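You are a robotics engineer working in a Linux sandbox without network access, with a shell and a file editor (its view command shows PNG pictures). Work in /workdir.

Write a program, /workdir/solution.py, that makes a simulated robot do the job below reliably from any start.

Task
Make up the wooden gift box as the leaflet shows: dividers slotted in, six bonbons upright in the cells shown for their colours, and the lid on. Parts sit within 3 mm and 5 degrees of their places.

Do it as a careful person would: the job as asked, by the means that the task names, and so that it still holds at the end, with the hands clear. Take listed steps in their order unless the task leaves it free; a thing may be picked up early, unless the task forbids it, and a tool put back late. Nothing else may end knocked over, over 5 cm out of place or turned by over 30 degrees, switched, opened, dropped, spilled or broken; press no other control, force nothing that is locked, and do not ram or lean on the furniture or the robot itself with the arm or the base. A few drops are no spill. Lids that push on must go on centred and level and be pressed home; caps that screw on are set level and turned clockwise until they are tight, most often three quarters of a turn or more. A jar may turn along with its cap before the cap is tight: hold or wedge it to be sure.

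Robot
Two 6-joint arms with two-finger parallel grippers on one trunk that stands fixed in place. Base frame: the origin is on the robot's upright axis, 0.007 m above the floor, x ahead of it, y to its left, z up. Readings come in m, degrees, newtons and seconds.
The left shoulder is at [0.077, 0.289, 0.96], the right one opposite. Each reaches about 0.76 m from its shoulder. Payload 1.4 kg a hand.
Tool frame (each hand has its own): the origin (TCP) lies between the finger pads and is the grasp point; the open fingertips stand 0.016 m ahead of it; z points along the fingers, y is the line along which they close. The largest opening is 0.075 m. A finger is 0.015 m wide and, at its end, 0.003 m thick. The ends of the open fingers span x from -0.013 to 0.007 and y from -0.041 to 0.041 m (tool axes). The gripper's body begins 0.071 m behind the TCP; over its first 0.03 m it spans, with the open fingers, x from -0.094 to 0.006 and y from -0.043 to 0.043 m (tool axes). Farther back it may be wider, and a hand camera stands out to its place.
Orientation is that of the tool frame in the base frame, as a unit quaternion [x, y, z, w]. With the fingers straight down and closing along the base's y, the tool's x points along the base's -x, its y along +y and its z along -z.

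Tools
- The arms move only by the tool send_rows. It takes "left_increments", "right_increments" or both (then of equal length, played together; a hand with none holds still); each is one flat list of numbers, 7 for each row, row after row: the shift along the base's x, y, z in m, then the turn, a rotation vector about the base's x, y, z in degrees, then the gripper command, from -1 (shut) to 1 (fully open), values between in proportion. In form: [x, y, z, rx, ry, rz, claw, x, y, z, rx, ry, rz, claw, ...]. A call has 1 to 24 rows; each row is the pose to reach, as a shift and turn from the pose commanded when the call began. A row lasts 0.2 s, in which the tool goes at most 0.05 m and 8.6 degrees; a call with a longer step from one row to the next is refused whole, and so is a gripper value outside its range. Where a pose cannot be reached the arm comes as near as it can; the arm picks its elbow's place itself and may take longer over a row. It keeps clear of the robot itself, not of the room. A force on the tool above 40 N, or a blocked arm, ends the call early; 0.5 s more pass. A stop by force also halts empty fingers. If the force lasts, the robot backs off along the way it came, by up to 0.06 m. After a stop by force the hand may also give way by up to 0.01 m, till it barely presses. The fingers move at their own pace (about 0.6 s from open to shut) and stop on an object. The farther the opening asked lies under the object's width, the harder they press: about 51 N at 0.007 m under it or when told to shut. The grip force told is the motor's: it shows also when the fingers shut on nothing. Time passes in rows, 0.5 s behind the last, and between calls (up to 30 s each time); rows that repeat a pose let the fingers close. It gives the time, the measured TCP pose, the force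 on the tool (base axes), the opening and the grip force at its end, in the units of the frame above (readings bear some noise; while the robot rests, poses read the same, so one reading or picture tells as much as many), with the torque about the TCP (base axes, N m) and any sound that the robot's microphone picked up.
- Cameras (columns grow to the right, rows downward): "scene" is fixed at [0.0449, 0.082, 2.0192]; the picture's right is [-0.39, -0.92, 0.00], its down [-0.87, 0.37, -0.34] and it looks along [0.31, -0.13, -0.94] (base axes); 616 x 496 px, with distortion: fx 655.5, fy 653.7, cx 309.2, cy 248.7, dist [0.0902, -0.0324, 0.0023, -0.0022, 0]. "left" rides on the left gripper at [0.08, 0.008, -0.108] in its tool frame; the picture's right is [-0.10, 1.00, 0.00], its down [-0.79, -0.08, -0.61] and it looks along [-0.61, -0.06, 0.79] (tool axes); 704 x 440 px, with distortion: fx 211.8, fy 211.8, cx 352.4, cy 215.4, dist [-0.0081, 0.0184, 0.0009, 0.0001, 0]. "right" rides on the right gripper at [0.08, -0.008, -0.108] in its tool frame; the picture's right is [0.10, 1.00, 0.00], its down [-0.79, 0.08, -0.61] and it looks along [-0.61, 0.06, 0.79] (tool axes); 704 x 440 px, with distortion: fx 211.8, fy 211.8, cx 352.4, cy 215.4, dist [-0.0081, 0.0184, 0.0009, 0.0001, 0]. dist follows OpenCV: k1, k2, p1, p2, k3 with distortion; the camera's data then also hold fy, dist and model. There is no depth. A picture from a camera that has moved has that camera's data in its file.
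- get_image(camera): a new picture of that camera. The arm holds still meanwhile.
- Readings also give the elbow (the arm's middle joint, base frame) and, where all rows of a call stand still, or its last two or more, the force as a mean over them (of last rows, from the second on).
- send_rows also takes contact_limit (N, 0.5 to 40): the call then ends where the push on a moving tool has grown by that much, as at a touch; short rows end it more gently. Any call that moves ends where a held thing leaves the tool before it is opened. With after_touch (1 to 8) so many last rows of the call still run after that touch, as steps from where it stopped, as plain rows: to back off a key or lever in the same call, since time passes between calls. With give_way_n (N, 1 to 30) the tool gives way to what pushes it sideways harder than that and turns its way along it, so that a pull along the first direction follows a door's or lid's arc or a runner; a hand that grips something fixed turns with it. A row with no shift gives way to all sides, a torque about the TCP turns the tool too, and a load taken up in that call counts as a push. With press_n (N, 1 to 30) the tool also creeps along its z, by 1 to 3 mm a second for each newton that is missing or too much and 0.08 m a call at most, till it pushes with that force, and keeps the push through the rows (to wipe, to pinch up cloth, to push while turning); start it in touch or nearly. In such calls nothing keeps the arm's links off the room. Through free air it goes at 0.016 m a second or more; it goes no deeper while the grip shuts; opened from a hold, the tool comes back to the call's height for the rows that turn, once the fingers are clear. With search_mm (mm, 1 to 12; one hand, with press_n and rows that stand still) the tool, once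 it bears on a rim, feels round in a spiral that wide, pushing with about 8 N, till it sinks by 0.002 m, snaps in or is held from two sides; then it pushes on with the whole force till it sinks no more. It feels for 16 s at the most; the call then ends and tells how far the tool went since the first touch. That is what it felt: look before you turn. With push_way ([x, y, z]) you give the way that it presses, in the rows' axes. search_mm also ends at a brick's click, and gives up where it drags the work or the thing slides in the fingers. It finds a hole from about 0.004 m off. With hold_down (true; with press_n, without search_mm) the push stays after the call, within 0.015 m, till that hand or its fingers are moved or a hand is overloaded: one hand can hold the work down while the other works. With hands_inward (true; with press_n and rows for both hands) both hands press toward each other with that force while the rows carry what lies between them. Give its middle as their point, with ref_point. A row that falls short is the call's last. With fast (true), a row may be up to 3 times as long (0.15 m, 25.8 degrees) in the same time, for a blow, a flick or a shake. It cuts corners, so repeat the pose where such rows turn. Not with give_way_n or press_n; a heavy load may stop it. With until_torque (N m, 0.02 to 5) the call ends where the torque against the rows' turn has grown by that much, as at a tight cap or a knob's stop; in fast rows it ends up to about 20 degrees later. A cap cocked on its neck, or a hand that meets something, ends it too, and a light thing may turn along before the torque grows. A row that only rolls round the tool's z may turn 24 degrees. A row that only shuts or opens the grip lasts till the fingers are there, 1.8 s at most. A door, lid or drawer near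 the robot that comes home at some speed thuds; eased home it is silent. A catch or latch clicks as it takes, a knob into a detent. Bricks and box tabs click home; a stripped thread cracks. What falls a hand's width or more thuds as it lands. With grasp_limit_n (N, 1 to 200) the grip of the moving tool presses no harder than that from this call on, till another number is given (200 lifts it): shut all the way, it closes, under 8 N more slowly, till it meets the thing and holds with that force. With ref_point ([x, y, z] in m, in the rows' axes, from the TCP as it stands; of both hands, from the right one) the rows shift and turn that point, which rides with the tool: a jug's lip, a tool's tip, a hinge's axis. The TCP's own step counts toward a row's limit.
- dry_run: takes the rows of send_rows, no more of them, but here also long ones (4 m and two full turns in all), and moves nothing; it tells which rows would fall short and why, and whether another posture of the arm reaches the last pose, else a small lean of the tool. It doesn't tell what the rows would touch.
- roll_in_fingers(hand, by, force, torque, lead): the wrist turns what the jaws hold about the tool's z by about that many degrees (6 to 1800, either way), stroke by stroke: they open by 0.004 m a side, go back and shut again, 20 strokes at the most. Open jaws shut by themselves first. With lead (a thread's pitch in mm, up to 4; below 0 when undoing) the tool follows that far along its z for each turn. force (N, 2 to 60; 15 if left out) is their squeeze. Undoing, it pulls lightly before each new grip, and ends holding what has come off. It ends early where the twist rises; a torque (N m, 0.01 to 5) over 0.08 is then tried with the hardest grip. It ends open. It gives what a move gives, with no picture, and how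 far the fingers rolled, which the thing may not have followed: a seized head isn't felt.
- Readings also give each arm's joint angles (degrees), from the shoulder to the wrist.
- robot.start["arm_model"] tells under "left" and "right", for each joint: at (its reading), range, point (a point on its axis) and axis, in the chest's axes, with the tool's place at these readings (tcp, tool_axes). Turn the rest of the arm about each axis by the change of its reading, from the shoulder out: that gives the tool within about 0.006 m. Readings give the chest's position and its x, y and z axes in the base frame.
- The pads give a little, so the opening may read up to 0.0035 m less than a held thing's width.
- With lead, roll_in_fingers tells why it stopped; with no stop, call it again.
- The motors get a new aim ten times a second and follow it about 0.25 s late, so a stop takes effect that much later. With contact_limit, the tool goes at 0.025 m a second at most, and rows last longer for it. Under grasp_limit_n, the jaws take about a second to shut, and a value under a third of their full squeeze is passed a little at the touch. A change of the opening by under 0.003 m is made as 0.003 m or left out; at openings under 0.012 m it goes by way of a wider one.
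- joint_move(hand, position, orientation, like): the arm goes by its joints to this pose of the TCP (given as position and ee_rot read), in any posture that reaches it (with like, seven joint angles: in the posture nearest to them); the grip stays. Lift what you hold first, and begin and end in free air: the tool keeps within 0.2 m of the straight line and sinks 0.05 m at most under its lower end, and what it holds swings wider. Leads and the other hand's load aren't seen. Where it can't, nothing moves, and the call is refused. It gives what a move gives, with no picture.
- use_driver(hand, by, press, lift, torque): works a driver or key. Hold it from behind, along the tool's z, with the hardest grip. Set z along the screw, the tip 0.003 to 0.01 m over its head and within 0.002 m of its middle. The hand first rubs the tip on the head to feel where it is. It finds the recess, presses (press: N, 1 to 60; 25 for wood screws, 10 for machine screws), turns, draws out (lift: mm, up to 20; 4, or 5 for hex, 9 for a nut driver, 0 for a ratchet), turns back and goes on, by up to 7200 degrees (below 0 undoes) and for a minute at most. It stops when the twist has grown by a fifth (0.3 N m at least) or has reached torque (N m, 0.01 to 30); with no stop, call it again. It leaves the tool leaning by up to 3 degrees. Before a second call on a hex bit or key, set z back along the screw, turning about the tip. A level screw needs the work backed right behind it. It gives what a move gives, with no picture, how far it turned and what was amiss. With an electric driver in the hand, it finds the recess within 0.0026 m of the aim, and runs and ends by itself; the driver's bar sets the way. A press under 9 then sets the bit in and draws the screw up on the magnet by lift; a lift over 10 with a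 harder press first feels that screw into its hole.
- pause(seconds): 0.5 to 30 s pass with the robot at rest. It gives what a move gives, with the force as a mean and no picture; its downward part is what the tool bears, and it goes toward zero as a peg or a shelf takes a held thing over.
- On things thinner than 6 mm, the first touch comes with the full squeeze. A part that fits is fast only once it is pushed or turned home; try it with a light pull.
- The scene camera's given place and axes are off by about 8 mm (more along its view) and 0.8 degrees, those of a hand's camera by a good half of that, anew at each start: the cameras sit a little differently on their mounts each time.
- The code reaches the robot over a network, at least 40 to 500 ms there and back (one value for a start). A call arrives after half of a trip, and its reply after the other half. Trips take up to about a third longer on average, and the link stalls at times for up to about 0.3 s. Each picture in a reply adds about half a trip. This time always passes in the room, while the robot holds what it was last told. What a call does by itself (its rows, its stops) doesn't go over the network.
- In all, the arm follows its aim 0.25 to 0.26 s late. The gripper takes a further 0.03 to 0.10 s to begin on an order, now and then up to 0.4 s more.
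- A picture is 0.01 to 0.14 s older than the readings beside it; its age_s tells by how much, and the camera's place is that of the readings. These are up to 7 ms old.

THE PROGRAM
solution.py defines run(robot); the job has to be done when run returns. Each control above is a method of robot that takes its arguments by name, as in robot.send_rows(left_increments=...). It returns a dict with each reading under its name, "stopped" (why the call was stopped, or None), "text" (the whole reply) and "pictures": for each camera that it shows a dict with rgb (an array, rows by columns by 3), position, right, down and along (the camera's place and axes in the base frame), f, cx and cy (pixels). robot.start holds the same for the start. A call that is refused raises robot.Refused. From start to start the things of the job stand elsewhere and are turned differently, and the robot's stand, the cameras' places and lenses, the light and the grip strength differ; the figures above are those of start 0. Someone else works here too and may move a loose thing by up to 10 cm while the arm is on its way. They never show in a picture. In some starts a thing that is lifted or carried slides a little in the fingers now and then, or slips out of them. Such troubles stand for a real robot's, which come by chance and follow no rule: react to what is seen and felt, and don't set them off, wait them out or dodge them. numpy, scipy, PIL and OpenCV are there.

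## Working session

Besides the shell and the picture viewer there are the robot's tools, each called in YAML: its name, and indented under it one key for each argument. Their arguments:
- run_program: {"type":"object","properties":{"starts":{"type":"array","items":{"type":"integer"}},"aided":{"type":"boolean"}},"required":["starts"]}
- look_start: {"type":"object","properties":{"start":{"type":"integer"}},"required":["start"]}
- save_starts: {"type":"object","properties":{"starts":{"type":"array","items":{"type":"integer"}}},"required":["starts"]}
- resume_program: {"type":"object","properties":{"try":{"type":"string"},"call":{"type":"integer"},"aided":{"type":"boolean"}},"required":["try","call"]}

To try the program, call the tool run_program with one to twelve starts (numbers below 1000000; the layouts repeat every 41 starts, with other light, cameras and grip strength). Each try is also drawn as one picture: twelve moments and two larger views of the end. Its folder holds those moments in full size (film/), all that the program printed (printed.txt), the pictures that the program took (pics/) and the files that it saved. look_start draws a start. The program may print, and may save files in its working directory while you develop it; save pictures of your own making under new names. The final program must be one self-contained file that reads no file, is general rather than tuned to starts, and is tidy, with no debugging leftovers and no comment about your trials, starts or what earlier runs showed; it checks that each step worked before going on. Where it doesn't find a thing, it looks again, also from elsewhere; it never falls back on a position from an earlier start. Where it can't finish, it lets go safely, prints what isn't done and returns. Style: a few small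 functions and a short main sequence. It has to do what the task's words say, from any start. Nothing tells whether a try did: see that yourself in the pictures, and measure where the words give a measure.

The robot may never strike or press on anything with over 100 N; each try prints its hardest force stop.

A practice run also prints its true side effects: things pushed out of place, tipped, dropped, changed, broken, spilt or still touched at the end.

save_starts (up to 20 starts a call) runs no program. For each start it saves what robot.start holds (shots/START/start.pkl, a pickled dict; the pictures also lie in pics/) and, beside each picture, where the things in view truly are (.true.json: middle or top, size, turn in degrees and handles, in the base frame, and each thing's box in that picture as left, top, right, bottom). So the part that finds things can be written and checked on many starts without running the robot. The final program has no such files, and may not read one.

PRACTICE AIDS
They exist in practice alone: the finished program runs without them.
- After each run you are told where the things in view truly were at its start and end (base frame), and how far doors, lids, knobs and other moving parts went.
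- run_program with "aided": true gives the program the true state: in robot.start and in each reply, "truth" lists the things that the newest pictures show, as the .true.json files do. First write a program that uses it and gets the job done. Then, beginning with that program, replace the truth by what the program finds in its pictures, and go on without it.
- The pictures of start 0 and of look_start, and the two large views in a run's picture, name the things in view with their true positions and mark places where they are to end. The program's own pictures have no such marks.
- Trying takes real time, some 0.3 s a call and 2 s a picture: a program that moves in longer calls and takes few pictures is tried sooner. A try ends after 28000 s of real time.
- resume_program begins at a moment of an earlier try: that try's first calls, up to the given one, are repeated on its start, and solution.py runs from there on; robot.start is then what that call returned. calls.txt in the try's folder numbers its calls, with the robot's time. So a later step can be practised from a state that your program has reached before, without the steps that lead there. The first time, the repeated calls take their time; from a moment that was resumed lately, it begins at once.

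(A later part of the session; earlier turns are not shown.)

View /workdir/tmp/a.png

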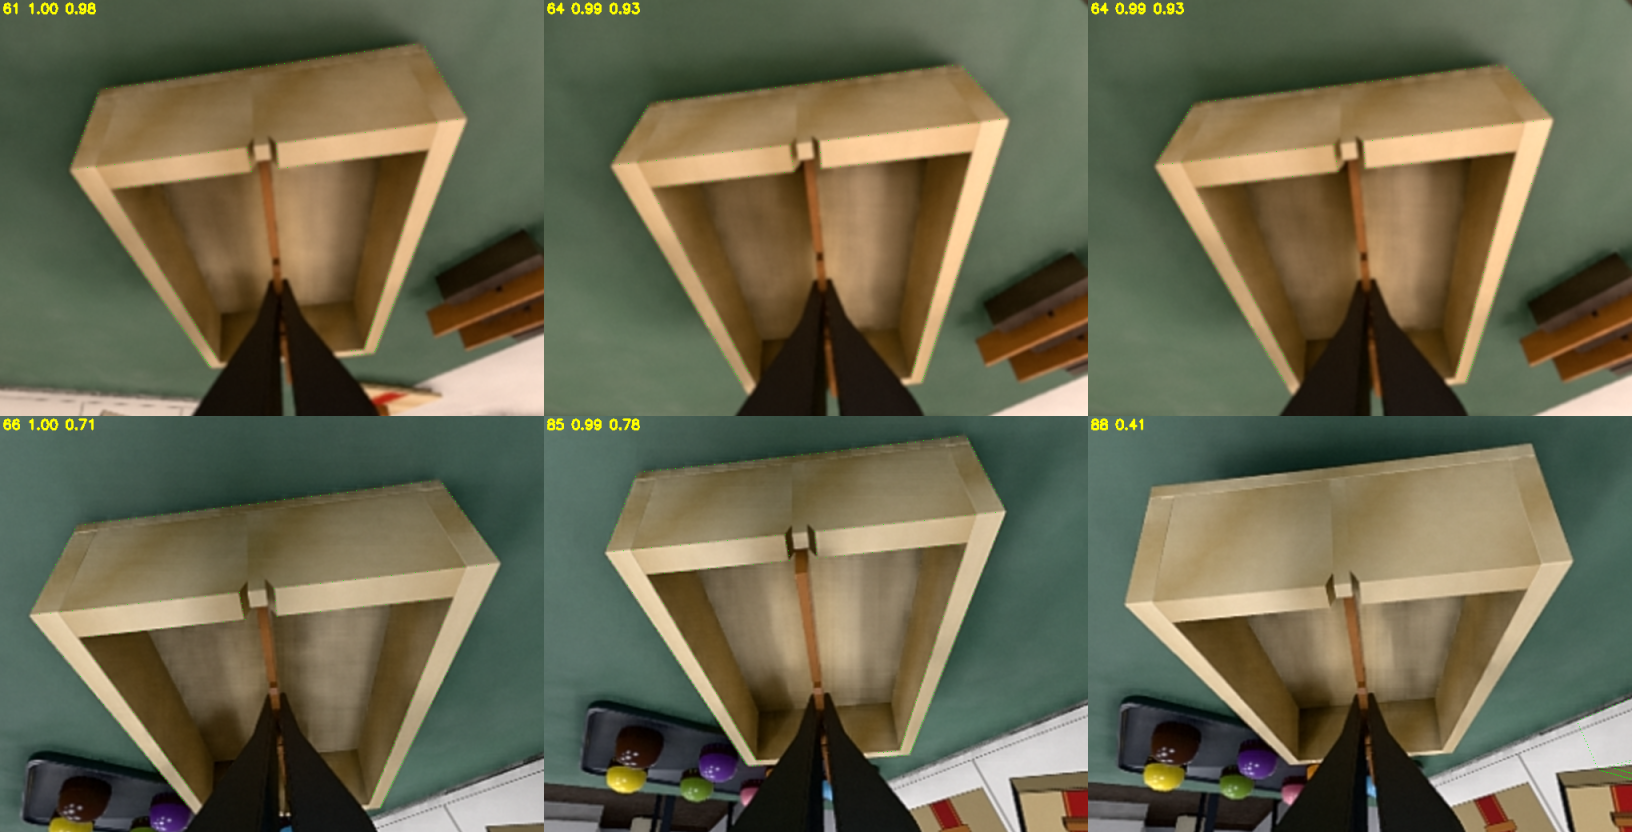

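```bash
cd /workdir && wc -l src/*.py && cat src/a_geom.py src/b_shapes.py src/c_vision.py
```

```text
   86 src/a_geom.py
  168 src/b_shapes.py
  242 src/c_vision.py
  156 src/d_arm.py
   65 src/e_things.py
  147 src/f_bench.py
  328 src/g_steps.py
   28 src/h_main.py
 1220 total
"""Make up the bonbon gift box: dividers in, six bonbons in their cells, lid on.

Lengths are in mm, angles in degrees, and a pose is a 4 x 4 matrix. The arms' readings are too
rough for these fits, so each part is steered by the hand's camera: the outlines of the part, of
the box and of the fingers are fitted to its pictures.
"""
from collections import namedtuple
from contextlib import suppress
from copy import copy
from functools import cached_property, partial
from itertools import product

import cv2
import numpy as np
from numpy.linalg import inv, norm
from scipy.optimize import least_squares
from scipy.spatial.transform import Rotation


class Trouble(Exception):
    """A step did not go as planned, but may be tried again."""


class Impossible(Exception):
    """The job cannot be finished."""


# ------------------------------------------------------------------------------------- poses

def pose(position, axes=np.eye(3)):
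    position = np.asarray(position, float)
    result = np.zeros(position.shape[:-1] + (4, 4))
    result[..., :3, :3], result[..., :3, 3], result[..., 3, 3] = axes, position, 1
    return result


def displaced(offsets):
    """The poses for rows of three shifts and a rotation vector."""
    offsets = np.array(offsets, float)
    return pose(offsets[..., :3], Rotation.from_rotvec(offsets[..., 3:], degrees=True).as_matrix())


def offsets_of(frame):
    return np.r_[frame[:3, 3], Rotation.from_matrix(frame[:3, :3]).as_rotvec(degrees=True)]


def shift(x=0, y=0, z=0):
    return pose([x, y, z])


def turn(x=0, y=0, z=0, about=(0, 0, 0)):
    return displaced([*about, x, y, z]) @ pose(-np.array(about))


def moved(frames, points):
    return np.asarray(points, float) @ frames[..., :3, :3].swapaxes(-1, -2) + frames[..., None, :3, 3]


def heading(frame):
    return np.degrees(np.arctan2(-frame[0, 1], frame[1, 1]))


def lean(frame):
    return np.degrees(np.arccos(np.clip(frame[2, 2], -1, 1)))


def levelled(frame):
    return pose(frame[:3, 3]) @ turn(z=heading(frame))


def wrapped(angle):
    return (angle + 180) % 360 - 180


def dot(a, b):
    return (a * b).sum(-1, keepdims=True)


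def unit(vectors):
    return vectors / (norm(vectors, axis=-1, keepdims=True) + 1e-9)


def grid(*ranges):
    return np.stack(np.meshgrid(*ranges, indexing="ij"), -1).reshape(-1, len(ranges)).astype(float)


# ------------------------------------------------------------------------------------ shapes

# Brightness, red over green and green over blue (logarithms, less those of the green table
# top), each with its tolerance.
COLOURS = {
    "table": ((0.0, 0.0, 0.0), (0.8, 0.16, 0.15)),
    "wood": ((0.55, 0.40, 0.24), (1.0, 0.16, 0.34)),
    "slat": ((0.0, 0.68, 0.58), (0.9, 0.20, 0.60)),
    "ribbon": ((-0.1, 1.45, 0.25), (0.8, 0.50, 0.50)),
    "brown": ((-0.85, 0.78, 0.18), (0.85, 0.40, 0.50)),
    "green": ((0.0, 0.02, 0.90), (0.9, 0.17, 0.52)),
    "orange": ((0.25, 0.73, 1.10), (0.85, 0.20, 0.55)),
    "pink": ((0.15, 0.78, -0.27), (0.9, 0.35, 0.22)),
    "purple": ((-0.5, 0.78, -1.0), (0.95, 0.50, 0.55)),
    "white": ((0.5, 0.28, -0.06), (0.75, 0.12, 0.12)),
}
RIM, FLOOR = 40.0, 5.0              # heights in the box
CELL_X, CELL_Y = 44.4, 22.45        # middle of a corner cell
LONG, SHORT, SLAT = 67.5, 42.9, 18.0    # half lengths and height of the dividers
PLUG, LID_TOP = 6.5, 12.5           # heights on the lid
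TIP = 16.0                          # from the tool's origin to the fingertips
RACK_TOP = 17.8
RACK_SLOTS = [shift(x, 0, 12) @ turn(z=90) for x in (-40, 0, 40)]


def ring(x, y, z):
    corners = [(-x, -y, z), (x, -y, z), (x, y, z), (-x, y, z)]
    return [(corners[i - 1], corners[i]) for i in range(4)]


def cuboid(x, y, low, high):
    posts = [((a, b, low), (a, b, high)) for a in (-x, x) for b in (-y, y)]
    return ring(x, y, low) + ring(x, y, high) + posts


def along(edges, step=2.5, least=4):
    """Points spread over the edges, and the direction of the edge at each."""
    points, ways = [], []
    for start, end in np.array(edges, float):
        count = max(least, int(norm(end - start) / step))
        points.append(np.linspace(start, end, count + 2)[1:-1])
        ways.append(np.tile((end - start) / norm(end - start), (count, 1)))
    return np.vstack(points), np.vstack(ways)


def dots(edges):
    return along(edges, step=16, least=3)[0]


class Solid:
    """A thing made of blocks: its edges, and the spots that show (+) or lack (-) a colour.

    Its frame lies in the middle of its underside, x along its length and z up.
    """

    def __init__(self, blocks, edges, spots, headings=np.arange(0, 180, 12)):
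        self.blocks, self.edges = np.array(blocks, float), np.array(edges, float)
        self.spots, self.headings = spots, headings
        self.points, self.ways = along(edges)

    def hides(self, points, eye):
        """Which of the points lie behind this thing, as seen from the eye."""
        rays = (eye - points)[:, None] + 1e-9
        low = (self.blocks.min(1) + 0.1 - points[:, None]) / rays
        high = (self.blocks.max(1) - 0.1 - points[:, None]) / rays
        enters, leaves = np.minimum(low, high).max(2), np.maximum(low, high).min(2)
        return (np.maximum(enters, 0) < leaves).any(1)

    def outline(self, eye):
        shown = ~self.hides(self.points, eye)
        return self.points[shown], self.ways[shown]

    def hulls(self, eye):
        return [grid(*block.T) for block in self.blocks]


def circle(radius, height, count):
    angles = np.linspace(0, 2 * np.pi, count, endpoint=False)
    return np.c_[radius * np.cos(angles), radius * np.sin(angles), [height] * count]


class Dome:
    """A bonbon: a flattened ball in a brown paper cup, which only a brown one is not told from."""

    headings = np.zeros(1)

    def __init__(self, colour):
        girth = 13.95 if colour == "purple" else 14.1       # a dark one looks a little slimmer
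        profile = [(girth * np.cos(a), 14.8 + 10.3 * np.sin(a)) for a in np.linspace(0, 1.5, 12)]
        profile += [(girth + 0.25, 8.1)] + [(13.0, 0.3)] * (colour == "brown")
        self.points = np.vstack([circle(radius, height, 48) for radius, height in profile])
        self.spots = [(colour, np.vstack([circle(11, 14, 12), circle(4, 14, 4)]), 1),
                      (colour, circle(22, 14, 12), -1)]

    def outline(self, eye):
        rays = (self.points - eye) @ np.linalg.svd([eye])[2].T
        hull = cv2.convexHull(np.float32(rays[:, 1:] / rays[:, :1]), returnPoints=False).ravel()
        corners, following = self.points[hull], self.points[np.roll(hull, 1)]
        matt = (corners[:, 2] < 20) | (unit(eye)[2] > 0.75)     # seen from low down, its top gleams
        return (corners + following)[matt] / 2, unit(following - corners)[matt]

    def hulls(self, eye):
        return [np.vstack([self.points, circle(13.6, 0, 24)])]


def box_shape():
    walls = [[(-72, s * 43.4, 0), (72, s * 50.4, RIM)] for s in (-1, 1)]
    walls += [[(s * 64.8, -50.4, 0), (s * 72, 50.4, RIM)] for s in (-1, 1)]
    grooves = [((s * 64.8, y, RIM), (s * 72, y, RIM)) for s in (-1, 1) for y in (-3.7, 3.7)]
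    spots = [("wood", dots(ring(68.4, 46.9, RIM)), 1),
             ("wood", dots(ring(78, 56, RIM) + ring(78, 56, 0)), -1),
             ("ribbon", grid([-8, 8], [-35, -20, 20, 35], [RIM]), -0.5)]
    return Solid(walls + [[(-72, -50.4, 0), (72, 50.4, FLOOR)]],
                 cuboid(72, 50.4, 0.5, RIM) + ring(64.8, 43.4, RIM) + grooves, spots)


def lid_shape():
    blocks = [[(-72, -50.4, PLUG), (72, 50.4, LID_TOP)], [(-23.6, -6.6, LID_TOP), (23.6, 6.6, 28)]]
    ribbon = [((x, -50.4, LID_TOP), (x, 50.4, LID_TOP)) for x in (-17.9, 17.9)]
    spots = [("wood", grid([-66, -48, -30, 30, 48, 66], [-45, -22, 22, 45], [LID_TOP]), 1),
             ("ribbon", grid([-9, 9], [-45, -30, 30, 45], [LID_TOP]), 1),
             ("wood", dots(ring(80, 58, LID_TOP)), -1)]
    return Solid(blocks, cuboid(72, 50.4, PLUG, LID_TOP) + cuboid(23.6, 6.6, LID_TOP, 28) + ribbon,
                 spots)


def divider_shape(half, notches=()):
    marks = [((x + side, -1.5, SLAT), (x + side, 1.5, SLAT)) for x in notches for side in (-3.4, 3.4)]
    spots = [("slat", dots([((-half, 0, z), (half, 0, z)) for z in (12, 17)]), 1),
             ("slat", dots(ring(half + 10, 12, 12)), -1)]
    return Solid([[(-half, -1.5, 0), (half, 1.5, SLAT)]], cuboid(half, 1.5, 0, SLAT) + marks, spots)


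def rack_shape(dividers):
    """The rack with these (shape, pose) dividers. Once it is touched they may lean in their slots."""
    blocks, edges = [[(-55, -25, 0), (55, 25, RACK_TOP)]], cuboid(55, 25, 0.3, RACK_TOP)
    edges += [moved(slot, [(-25, side, 5.8), (25, side, 5.8)])
              for slot in RACK_SLOTS[:3 - len(dividers)] for side in (-1.9, 1.9)]
    spots = [("table", dots(ring(66, 36, 9)), 0.4), ("table", dots(ring(50, 20, RACK_TOP)), -0.7)]
    for shape, slot in dividers:
        blocks.append(moved(slot, shape.blocks[0]))
        edges += [moved(slot, edge) for edge in shape.edges[:4 if len(dividers) < 3 else None]]
    if dividers:
        spots[:0] = [("slat", np.vstack([moved(slot, shape.spots[i][1]) for shape, slot in dividers]), weight)
                     for i, weight in enumerate((1, -0.5))]
    return Solid(blocks, edges, spots, headings=np.arange(0, 360, 10))


def finger_corners(opening, side):
    """The corners of a finger's outline in the tool frame: down its back, up its outer side."""
    corners = np.array([(-33.7, 0.9, -16.1), (-6.7, 0, TIP), (6, 0, TIP), (6, 2.7, TIP),
                        (6.2, 7.4, -11.3), (6.1, 15.7, -31.1)])
    return (corners + [0, opening / 2, 0]) * [1, side, 1]


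def gripper_hulls(opening):
    """What the gripper hides from its camera, as convex pieces in the tool frame."""
    hulls = [grid([-94, 6], [-52, 52], [-71, -88]), grid([-60, 6], [-60, 60], [-59, -71])]
    for side in (-1, 1):
        corners = finger_corners(max(opening, 0), side)
        root = np.array([(-68, 0, -60), (6, 0, -60), (6, 26, -48), (6, 27, -66)]) + [0, opening / 2, 0]
        hulls += [corners[:5], np.vstack([corners[[0, 2, 4, 5]], root * [1, side, 1]])]
    return hulls


BOX, LID = box_shape(), lid_shape()


# ------------------------------------------------------------------------------------ seeing

PATCH = 5


def camera_pose(picture):
    axes = np.c_[picture["right"], picture["down"], picture["along"]]
    return pose(np.array(picture["position"]) * 1000, Rotation.from_matrix(axes).as_matrix())


def blurred(image, sigma):
    return cv2.GaussianBlur(image, (0, 0), sigma)


def sample(image, pixels, method=cv2.INTER_LINEAR):
    """The image's values at these places; zero outside it."""
    flat = pixels.reshape(-1, pixels.shape[-2], 2).astype(np.float32)
    parts = [cv2.remap(image, flat[i:i + 30000], None, method) for i in range(0, len(flat), 30000)]
    return np.concatenate(parts).reshape(pixels.shape[:-1] + image.shape[2:])


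def tones_of(rgb):
    red, green, blue = cv2.split(np.log(blurred(np.float32(rgb), 1) + 12))
    return np.dstack([(red + green) / 2, red - green, green - blue])


def table_tone(pictures):
    """How this camera shows the green table top; other colours are measured against it."""
    some = np.vstack([tones_of(picture["rgb"])[::3, ::3].reshape(-1, 3) for picture in pictures])
    some = some[(some[:, 0] > 3.7) & (some[:, 2] > -0.1) & (some[:, 2] < 0.5)]
    return np.median(some[some[:, 1] < np.percentile(some[:, 1], 4) + 0.14], 0)


class View:
    """A picture, the pose of its camera, and which of its pixels nothing known covers."""

    def __init__(self, picture, camera, cast=0):
        self.picture, self.camera, self.cast = picture, camera, cast
        self.rgb = picture["rgb"].astype(np.float32)
        red, green, blue = cv2.split(self.rgb + 12)
        self.layers = np.dstack([self.rgb, 50 * np.log(2 * red / (green + blue))])
        self.clear = np.zeros(self.rgb.shape[:2], np.float32)
        self.clear[4:-4, 4:-4] = 1
        self.colour_maps = {}

    def pixels(self, frames, points):
        seen = moved(inv(self.camera) @ frames, points)
        depth = np.maximum(seen[..., 2], 1)
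        x, y = np.clip(seen[..., 0] / depth, -4, 4), np.clip(seen[..., 1] / depth, -4, 4)
        lens, r = self.picture, x * x + y * y
        k1, k2, p1, p2, k3 = lens.get("dist", np.zeros(5))
        within = np.minimum(r, 4)
        gain = 1 + within * (k1 + within * (k2 + within * k3))
        u = x * gain + 2 * p1 * x * y + p2 * (r + 2 * x * x)
        v = y * gain + 2 * p2 * x * y + p1 * (r + 2 * y * y)
        return np.stack([u * lens["f"] + lens["cx"], v * lens.get("fy", lens["f"]) + lens["cy"]], -1)

    def eye(self, frame):
        return (inv(frame) @ self.camera)[:3, 3]

    def without(self, frame, hulls):
        """This view, less what these convex pieces of a thing at that pose hide."""
        view = copy(self)
        view.clear, view.colour_maps = self.clear.copy(), {}
        for points in hulls:
            polygon = cv2.convexHull(self.pixels(frame, points).round().astype(np.int32))
            cv2.fillConvexPoly(view.clear, polygon, 0)
            cv2.polylines(view.clear, [polygon], True, 0, 4)
        return view

    def shows(self, pixels):
        return sample(self.clear, pixels) > 0.9

    @cached_property
    def tones(self):
        return np.minimum(tones_of(self.rgb) - self.cast, np.float32([9, 1.5, 1.2]))

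    def colour(self, name):
        """From 1 where a pixel has this colour to -1 where it has not; 0 where it is covered."""
        if name not in self.colour_maps:
            middle, spread = np.float32(COLOURS[name])
            distance = (((self.tones - middle) / spread) ** 2).sum(2)
            self.colour_maps[name] = (2 / (1 + distance ** 3) - 1) * self.clear
        return self.colour_maps[name]

    @cached_property
    def edge_field(self):
        """Strength and direction of the picture's edges, as products of the gradient."""
        smooth = blurred(self.layers, 0.8)
        dx, dy = cv2.Sobel(smooth, -1, 1, 0) / 8, cv2.Sobel(smooth, -1, 0, 1) / 8
        field = np.dstack([(dx * dx).sum(2), 2 * (dx * dy).sum(2), (dy * dy).sum(2)])
        return field / (field[..., :1] + field[..., 2:] + 100)

    def project(self, shape, frame):
        """The shape's visible outline: points, their pixels, and the normals in the picture."""
        points, ways = shape.outline(self.eye(frame))
        pixels = self.pixels(frame, points)
        run = self.pixels(frame, points + ways) - pixels
        normals = run[:, ::-1] * [1, -1] / (norm(run, axis=1, keepdims=True) + 1e-9)
        shown = self.shows(pixels)
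        if shown.sum() < max(12, len(shown) / 6):
            raise Trouble("too little of it is in view")
        return points[shown], pixels[shown], normals[shown]

    def edges_near(self, pixels, normals, reach):
        """How far along each normal the likeliest edge lies, and how strong it is."""
        steps = np.arange(-reach - 1.5, reach + 1.6, 0.5)
        lines = pixels[:, None] + steps[:, None] * normals[:, None]
        beside = (normals[:, ::-1] * [1, -1])[:, None]
        profile = sum(sample(self.layers, lines + k * beside, cv2.INTER_CUBIC) for k in (-1, 0, 1)) / 3
        slope = norm(profile[:, 2:] - profile[:, :-2], axis=2)
        before, here, after, steps = slope[:, :-2], slope[:, 1:-1], slope[:, 2:], steps[2:-2]
        peaks = here * ((here >= before) & (here > after) & self.shows(lines[:, 2:-2]))
        best = np.arange(len(peaks)), (peaks * np.exp(-(steps / reach) ** 2)).argmax(1)
        bend = np.minimum(before[best] - 2 * here[best] + after[best], -1e-3)
        return steps[best[1]] + np.clip((before[best] - after[best]) / bend, -1, 1) / 4, peaks[best]


def colour_score(view, shape, frames):
    """How well the colours suit the shape at each of these poses, from -1 to 1."""
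    total = sum(weight * sample(view.colour(colour), view.pixels(frames, points)).mean(-1)
                for colour, points, weight in shape.spots)
    return total / sum(abs(weight) for _, _, weight in shape.spots)


def colour_share(view, shape, frame):
    """The share of the shape's visible surface that has its main colour."""
    colour, points, _ = shape.spots[0]
    pixels = view.pixels(frame, points)
    return (sample(view.colour(colour), pixels) > 0).sum() / max(view.shows(pixels).sum(), 1)


def fit(view, shape, guess, freedom, reaches=(5, 3, 2, 1.5), pivot=np.eye(4)):
    """Pull the shape's outline onto the picture's edges: its pose and the share that matches.

    The freedom tells how far it may lie from the guess, along and about the pivot's axes.
    """
    def frames(offsets):
        return guess @ pivot @ displaced(offsets) @ inv(pivot)

    offsets, stiffness = np.zeros(6), 1 / np.square(freedom, dtype=float)
    for reach in reaches:
        points, pixels, normals = view.project(shape, frames(offsets))
        gaps, strength = view.edges_near(pixels, normals, reach)
        nudged = view.pixels(frames(offsets + 0.01 * np.eye(6)), points)
        slopes = ((nudged - pixels) * normals).sum(2).T / 0.01
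        trust, step = np.clip((strength - 4) / 25, 0, 1), np.zeros(6)
        for scale in (reach / 2, reach / 3, reach / 4, reach / 5):
            weights = trust / (1 + ((gaps - slopes @ step) / scale) ** 2) * 4
            step = np.linalg.solve(slopes.T * weights @ slopes + np.diag(stiffness),
                                   slopes.T * weights @ gaps - stiffness * offsets)
        offsets += step
    return frames(offsets), np.mean((abs(gaps - slopes @ step) < 0.7) & (strength > 6))


def home_in(view, shape, guess):
    """The pose near the guess that colours and edges support best, found on ever finer grids."""
    turning = len(shape.headings) > 1
    for step, count in ((6, 4), (2, 2)):
        points, _, normals = view.project(shape, guess)
        points, (nx, ny) = points[::2], normals[::2].T
        eye = view.eye(guess)
        pixel = norm(eye) / view.picture["f"]
        across = np.arange(-count, count + 1) * step * min(pixel, 1.0)
        turns = np.arange(-2, 3) * step / 2 if turning else [0]
        offsets = grid(across, across, np.array([-1, 0, 1]) * step * 0.008, [0], [0], turns)
        offsets[:, :3] = offsets[:, :3] * [1, 1, 0] + offsets[:, 2:3] * eye
        frames = guess @ displaced(offsets)
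        field = blurred(view.edge_field * view.clear[..., None], step / 2 / max(pixel, 1))
        field = sample(field, view.pixels(frames, points))
        edges = (field * np.c_[nx * nx, nx * ny, ny * ny]).sum(2).mean(1)
        guess = frames[(2 * edges + colour_score(view, shape, frames)).argmax()]
    return guess


def patches(height):
    """The middles of the squares in which the table is mapped."""
    return grid(np.arange(150, 800, PATCH), np.arange(-450, 550, PATCH), [height]).reshape(650 // PATCH, -1, 3)


def sweep(view, shape, height, area):
    """The likeliest poses of the shape anywhere in this area of the table."""
    colour, points, _ = shape.spots[0]
    pixels = view.pixels(shift(z=points[:, 2].mean()), patches(height))
    hits = np.uint8(sample(cv2.dilate(view.colour(colour), np.ones((3, 3))), pixels) > 0)
    size = 2 * int(norm(points[:, :2], axis=1).min() / PATCH) + 1
    places = patches(height)[cv2.dilate(hits, np.ones((size, size))) & area > 0]
    if not len(places):
        return []
    frames = np.concatenate([pose(places) @ turn(z=angle) for angle in shape.headings])
    scores = np.concatenate([colour_score(view, shape, frames[i:i + 4000])
                             for i in range(0, len(frames), 4000)])
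    found = []
    while len(found) < 3 and scores.max() > 0.25:
        found.append(frames[scores.argmax()])
        apart = norm(frames[:, :2, 3] - found[-1][:2, 3], axis=1)
        scores[(apart < 20) & (frames[:, :3, 0] @ found[-1][:3, 0] > 0.8)] = -1
    return found


def best_match(view, shape, guesses, freedom):
    """The best pose that any of the guesses leads to and its quality; no pose if none is sound."""
    def starts(guess):
        yield guess
        guess = home_in(view, shape, guess)
        yield guess
        if isinstance(shape, Solid) and best_quality > 0:
            ways = np.array([(1, 0, 0), (0, 1, 0), unit(view.eye(guess))])
            yield from guess @ pose(np.vstack([7 * ways, -7 * ways]))

    best, best_quality = None, 0
    for guess in guesses:
        with suppress(Trouble):
            for start in starts(guess):
                frame, quality = fit(view, shape, start, freedom)
                sound = abs(frame[2, 3] - guess[2, 3]) < 3 * freedom[2] + 0.02 * norm(view.eye(guess))
                sound &= lean(inv(guess) @ frame) < 4 + 2 * freedom[3]
                sound &= colour_share(view, shape, frame) > 0.4 or quality > 0.8 and isinstance(shape, Solid)
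                if sound and quality > max(best_quality + 0.02, 0.55):
                    best, best_quality = frame, quality
                if best_quality > 0.92:
                    return best, best_quality
    return best, best_quality


def find_mount(pictures, listed, opening):
    """Where the camera truly sits on its hand, from the dark fingers in its pictures."""
    view = View({**pictures[0], "rgb": np.max([p["rgb"] for p in pictures], 0)}, listed)
    chains = [finger_corners(opening, side)[::side] for side in (-1, 1)]
    fingers = Solid([[(0, 0, 90), (1, 1, 91)]], [e for c in chains for e in zip(c, c[1:])], [])
    fingers.points, fingers.ways = along(fingers.edges, least=10)
    points, _, normals = view.project(fingers, np.eye(4))
    frames = pose(grid(*[np.arange(-13.5, 14, 1.5)] * 3))
    pixels, light = view.pixels(frames, points), np.log(blurred(view.rgb[..., 1], 1) + 10)
    contrast = sample(light, pixels + 2 * normals) - sample(light, pixels - 2 * normals)
    guess = frames[np.minimum(contrast, 0.6).mean(1).argmax()]
    tool, quality = fit(view, fingers, guess, (5, 5, 5, 0.3, 0.3, 0.3), (3, 2, 1.5))
    if quality < 0.7:
        raise Trouble("a hand's camera does not show its fingers clearly")
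    return inv(tool) @ listed
```

```bash
cd /workdir && cat src/d_arm.py src/e_things.py
```

```text
# -------------------------------------------------------------------------------------- arms

UP = np.array([0.0, 0, 1])
DOWN = turn(y=180)


def hand_pose(x, y, z, yaw=0, tilt=0):
    """The tool pose whose fingertips reach down to this point, turned and leaning back."""
    height = z + 6 * abs(np.sin(np.radians(tilt)))
    return shift(x, y, height) @ turn(z=yaw) @ turn(y=-tilt) @ DOWN @ shift(z=-TIP)


def posture(side, tools):
    """A point on each of the arm's six joint axes, and those axes, at these tool poses."""
    x, z = tools[..., :3, 0], tools[..., :3, 2]
    wrist = tools[..., :3, 3] - 43.8 * x - 166.2 * z
    foot = np.broadcast_to([60.0, 300 * side, 960], wrist.shape)
    out = unit((wrist - foot) * [1, 1, 0])
    across = np.cross(UP, out)
    down = unit(z - dot(z, across) * across)
    shoulder, cuff = foot + 20 * out, wrist - 74 * down
    way = unit(cuff - shoulder)
    span = dot(cuff - shoulder, way)
    ahead = np.minimum((span ** 2 + 264 ** 2 - 252.2 ** 2) / (2 * span), 264)
    elbow = shoulder + ahead * way + np.sqrt(264 ** 2 - ahead ** 2) * np.cross(way, across)
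    return ([foot, shoulder, elbow, cuff, wrist, wrist],
            [np.cross(out, across), across, across, across, np.cross(down, across), z])


def slack(side, tools):
    """How far these tool poses lie inside the arm's limits, in mm or degrees."""
    (_, shoulder, elbow, cuff, _, _), (_, across, _, _, _, z) = posture(side, tools)
    down = unit(z - dot(z, across) * across)
    bend = np.arccos(np.clip(dot(unit(cuff - elbow), down), -1, 1))
    roll = np.arctan2(dot(tools[..., :3, 0], across), dot(tools[..., :3, 1], across))
    ahead, _, high = np.split(moved(tools, [(80, 0, -108)])[..., 0, :], 3, -1)
    off_body = np.maximum(ahead - 185, np.minimum(ahead - 140, high - 866))     # of the camera
    return np.concatenate([510 - norm(cuff - shoulder, axis=-1, keepdims=True), off_body,
                           99 - np.degrees(bend), 112 - abs(np.degrees(roll))], -1).min(-1)


def skewing(side, tools, errors):
    """The motion of the tool that these errors of the joints' angles make."""
    motion = np.eye(4)
    for point, axis, error in zip(*posture(side, tools), errors):
        motion = motion @ displaced(np.concatenate([point, axis * error], -1)) @ pose(-point)
    return motion


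def eased(count):
    return (1 - np.cos(np.linspace(0, np.pi, int(np.ceil(count * np.pi / 2)) + 2)[1:])) / 2


def straight(start, end, step):
    """Poses from start to end, setting off and arriving gently, at most `step` apart."""
    change = offsets_of(inv(start) @ end)
    shares = eased(max(norm(change[:3]) / step, norm(change[3:]) / min(step / 2, 7)))
    return list(start @ displaced(shares[:, None] * change))


def swing(side, start, end):
    """Poses from start to end that turn the hand the way round that its wrist allows."""
    def values(tool):
        across = posture(side, tool)[1][1]
        facing = np.degrees(np.arctan2(-across[0], across[1]))
        yaw, *rest = Rotation.from_matrix((tool @ DOWN)[:3, :3]).as_euler("ZYX", degrees=True)
        return np.r_[tool[:3, 3], facing + wrapped(yaw - facing), rest]

    change = values(end) - values(start)
    rows = values(start) + eased(max(norm(change[:3]) / 40, abs(change[3:]).sum() / 7))[:, None] * change
    return list(pose(rows[:, :3], Rotation.from_euler("ZYX", rows[:, 3:], degrees=True).as_matrix()) @ DOWN)


class Hand:
    """One arm with its gripper and camera."""

    def __init__(self, robot, name, side):
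        self.robot, self.name, self.side = robot, name, side
        self.errors, self.cast, self.claw = np.zeros(6), 0, 1.0
        self.held, self.hold, self.grasp, self.taken_at = None, None, np.eye(4), None
        self.note(robot.start)
        self.command, self.sag = self.reading, np.zeros(3)
        self.mount = inv(self.reading) @ camera_pose(robot.start["pictures"][name])

    def note(self, reply):
        axes = Rotation.from_quat(reply[self.name + "_ee_rot"]).as_matrix()
        self.reading = pose(np.array(reply[self.name + "_position"]) * 1000, axes)
        self.opening = reply[self.name + "_gripper_width"] * 1000
        self.squeeze = reply[self.name + "_grip_force"]

    @property
    def tool(self):
        return skewing(self.side, self.reading, self.errors) @ self.reading

    def follow(self, path, **limits):
        """Take the tool through these poses, allowing for the joints' errors and their sag."""
        aims = path = np.array(path)
        for _ in range(4):
            aims = inv(skewing(self.side, aims, self.errors)) @ path
        for some in np.array_split(pose(-self.sag) @ aims, (len(aims) + 23) // 24):
            turns = Rotation.from_matrix((some @ inv(self.command))[:, :3, :3]).as_rotvec(degrees=True)
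            rows = np.c_[(some - self.command)[:, :3, 3] / 1000, turns, [self.claw] * len(some)]
            reply = self.robot.send_rows(**{self.name + "_increments": rows.ravel().tolist()}, **limits)
            self.note(reply)
            self.command = self.reading if reply["stopped"] or "out of reach" in reply["text"] else some[-1]
            if reply["stopped"]:
                raise Trouble(f"the {self.name} hand was stopped: {reply['stopped']}")

    def allow_for_lag(self, share):
        self.sag += share * np.clip((self.reading - self.command)[:3, 3] - self.sag, -5, 5)

    def glide(self, *targets, step=10, sway=0, **limits):
        """Go straight from target to target, swaying this far to either side on the way."""
        stops = [self.tool, *targets]
        path = [tool for start, end in zip(stops, targets) for tool in straight(start, end, step)]
        path = [tool @ shift(y=sway * np.sin((len(path) - i) * np.pi / 4)) for i, tool in enumerate(path)]
        self.follow(path + stops[-1:], **limits)

    def settle(self, target):
        """Come down on the target from above: the joints' friction then acts alike each time."""
        self.glide(shift(z=7) @ target, target, step=3)
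        self.allow_for_lag(0.8)

    def press(self, force):
        """Push straight down with about this many newtons, and ease off again."""
        with suppress(Trouble):
            self.glide(shift(z=-20) @ self.tool, step=2, contact_limit=force)
        self.glide(shift(z=-2) @ self.tool)

    def travel(self, target, height):
        """Go to the target, with the tool no lower than this height on the way across."""
        start, end = (shift(z=max(0, height - p[2, 3])) @ p for p in (self.tool, target))
        self.follow(straight(self.tool, start, 15) + swing(self.side, start, end)
                    + straight(end, target, 15) + [target])
        self.allow_for_lag(0.4)

    def grip(self, opening, force=200):
        self.claw = min(opening / 37.5 - 1, 1)
        rows = {self.name + "_increments": [0, 0, 0, 0, 0, 0, self.claw] * 3}
        self.note(self.robot.send_rows(**rows, grasp_limit_n=force))

    def close_on(self, thing):
        """Shut the fingers; on a bonbon, both their force and their travel are limited."""
        self.grip(*((self.hold.width - 2.7, 5) if thing.round else (0, 200)))

    def is_gripping(self):
        return self.squeeze > 1.5 and abs(self.opening + 0.9 - self.hold.width) < 1 + self.hold.width / 10

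    def view(self, picture, reading):
        tool = skewing(self.side, reading, self.errors) @ reading
        return View(picture, tool @ self.mount, self.cast).without(tool, gripper_hulls(self.opening))

    def look(self):
        return self.view(self.robot.get_image(camera=self.name)["pictures"][self.name], self.reading)


# ------------------------------------------------------------------------------------ things

Hold = namedtuple("Hold", "spot tool width cost")
Plan = namedtuple("Plan", "hand facing hold way")


class Thing:
    """A thing of the job: where it was last seen, how to hold it, and its seat in the box."""

    def __init__(self, name, shape, holds=(), seat=None, insert=None):
        self.name, self.shape, self.holds, self.seat = name, shape, holds, seat
        self.insert, self.round = insert, isinstance(shape, Dome)
        self.home, self.offset = None, np.eye(4)    # what it stands in, and its pose there
        self.lost, self.done, self.plan = True, False, None

    @property
    def pose(self):
        return self.home.pose @ self.offset if self.home else self.offset

    def place(self, frame, home=None):
        self.home, self.offset, self.lost = home, inv(home.pose) @ frame if home else frame, False


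def holds(place, yaw, width, best_tilt, tilts, cost=0):
    return [Hold(pose(place) @ shift(z=4) @ turn(z=yaw), hand_pose(*place, yaw, tilt), width,
                 cost + ((tilt - best_tilt) / 10) ** 2) for tilt in tilts]


def strain(hand, tools):
    """A cost that grows as these poses, and the way down to them, near the arm's limits."""
    room = np.minimum(slack(hand.side, tools), slack(hand.side, shift(z=45) @ tools))
    return np.where(room > 0, np.maximum(1 - room / 20, 0) ** 2 * 2, np.inf)


def cramped(thing, hold, way):
    """Whether fingers that lean this far would meet the wall beside a bonbon's cell."""
    return thing.round and lean(hold.tool @ DOWN) > 26 and thing.seat[:2, 3] @ way[:2, 0] < -1


def plans(hands, thing, seats):
    """All ways to take the thing to these seats, each with its costs."""
    facings = [turn(z=angle) for angle in range(0, 360, 15 if thing.round and not thing.home else 180)]
    in_hand = [(hand, hand.hold) for hand in hands if hand.held is thing]
    for hand, hold in in_hand or product([hand for hand in hands if not hand.held], thing.holds):
        tools = thing.pose @ facings @ hold.tool
        costs = strain(hand, tools) + hold.cost + [abs(heading(tool)) / 200 for tool in tools]
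        cost = 0 if in_hand else costs.min()
        for way in [turn(z=angle) for angle in range(0, 360, 90 if thing.round else 180)]:
            if cost < np.inf and not cramped(thing, hold, way):
                tools = seats @ way @ hold.tool
                yield (cost + strain(hand, tools) - slack(hand.side, tools) / 500,
                       Plan(hand, facings[costs.argmin()], hold, way))


def best_plan(hands, thing, seat):
    cost, plan = min(plans(hands, thing, seat), key=lambda way: way[0], default=(np.inf, None))
    if cost == np.inf:
        raise Impossible(f"no hand can take the {thing.name} to its place")
    return plan


def least_costs(hands, thing, seats):
    return np.min([np.full(len(seats), 100.0)] + [cost for cost, _ in plans(hands, thing, seats)], 0)
```

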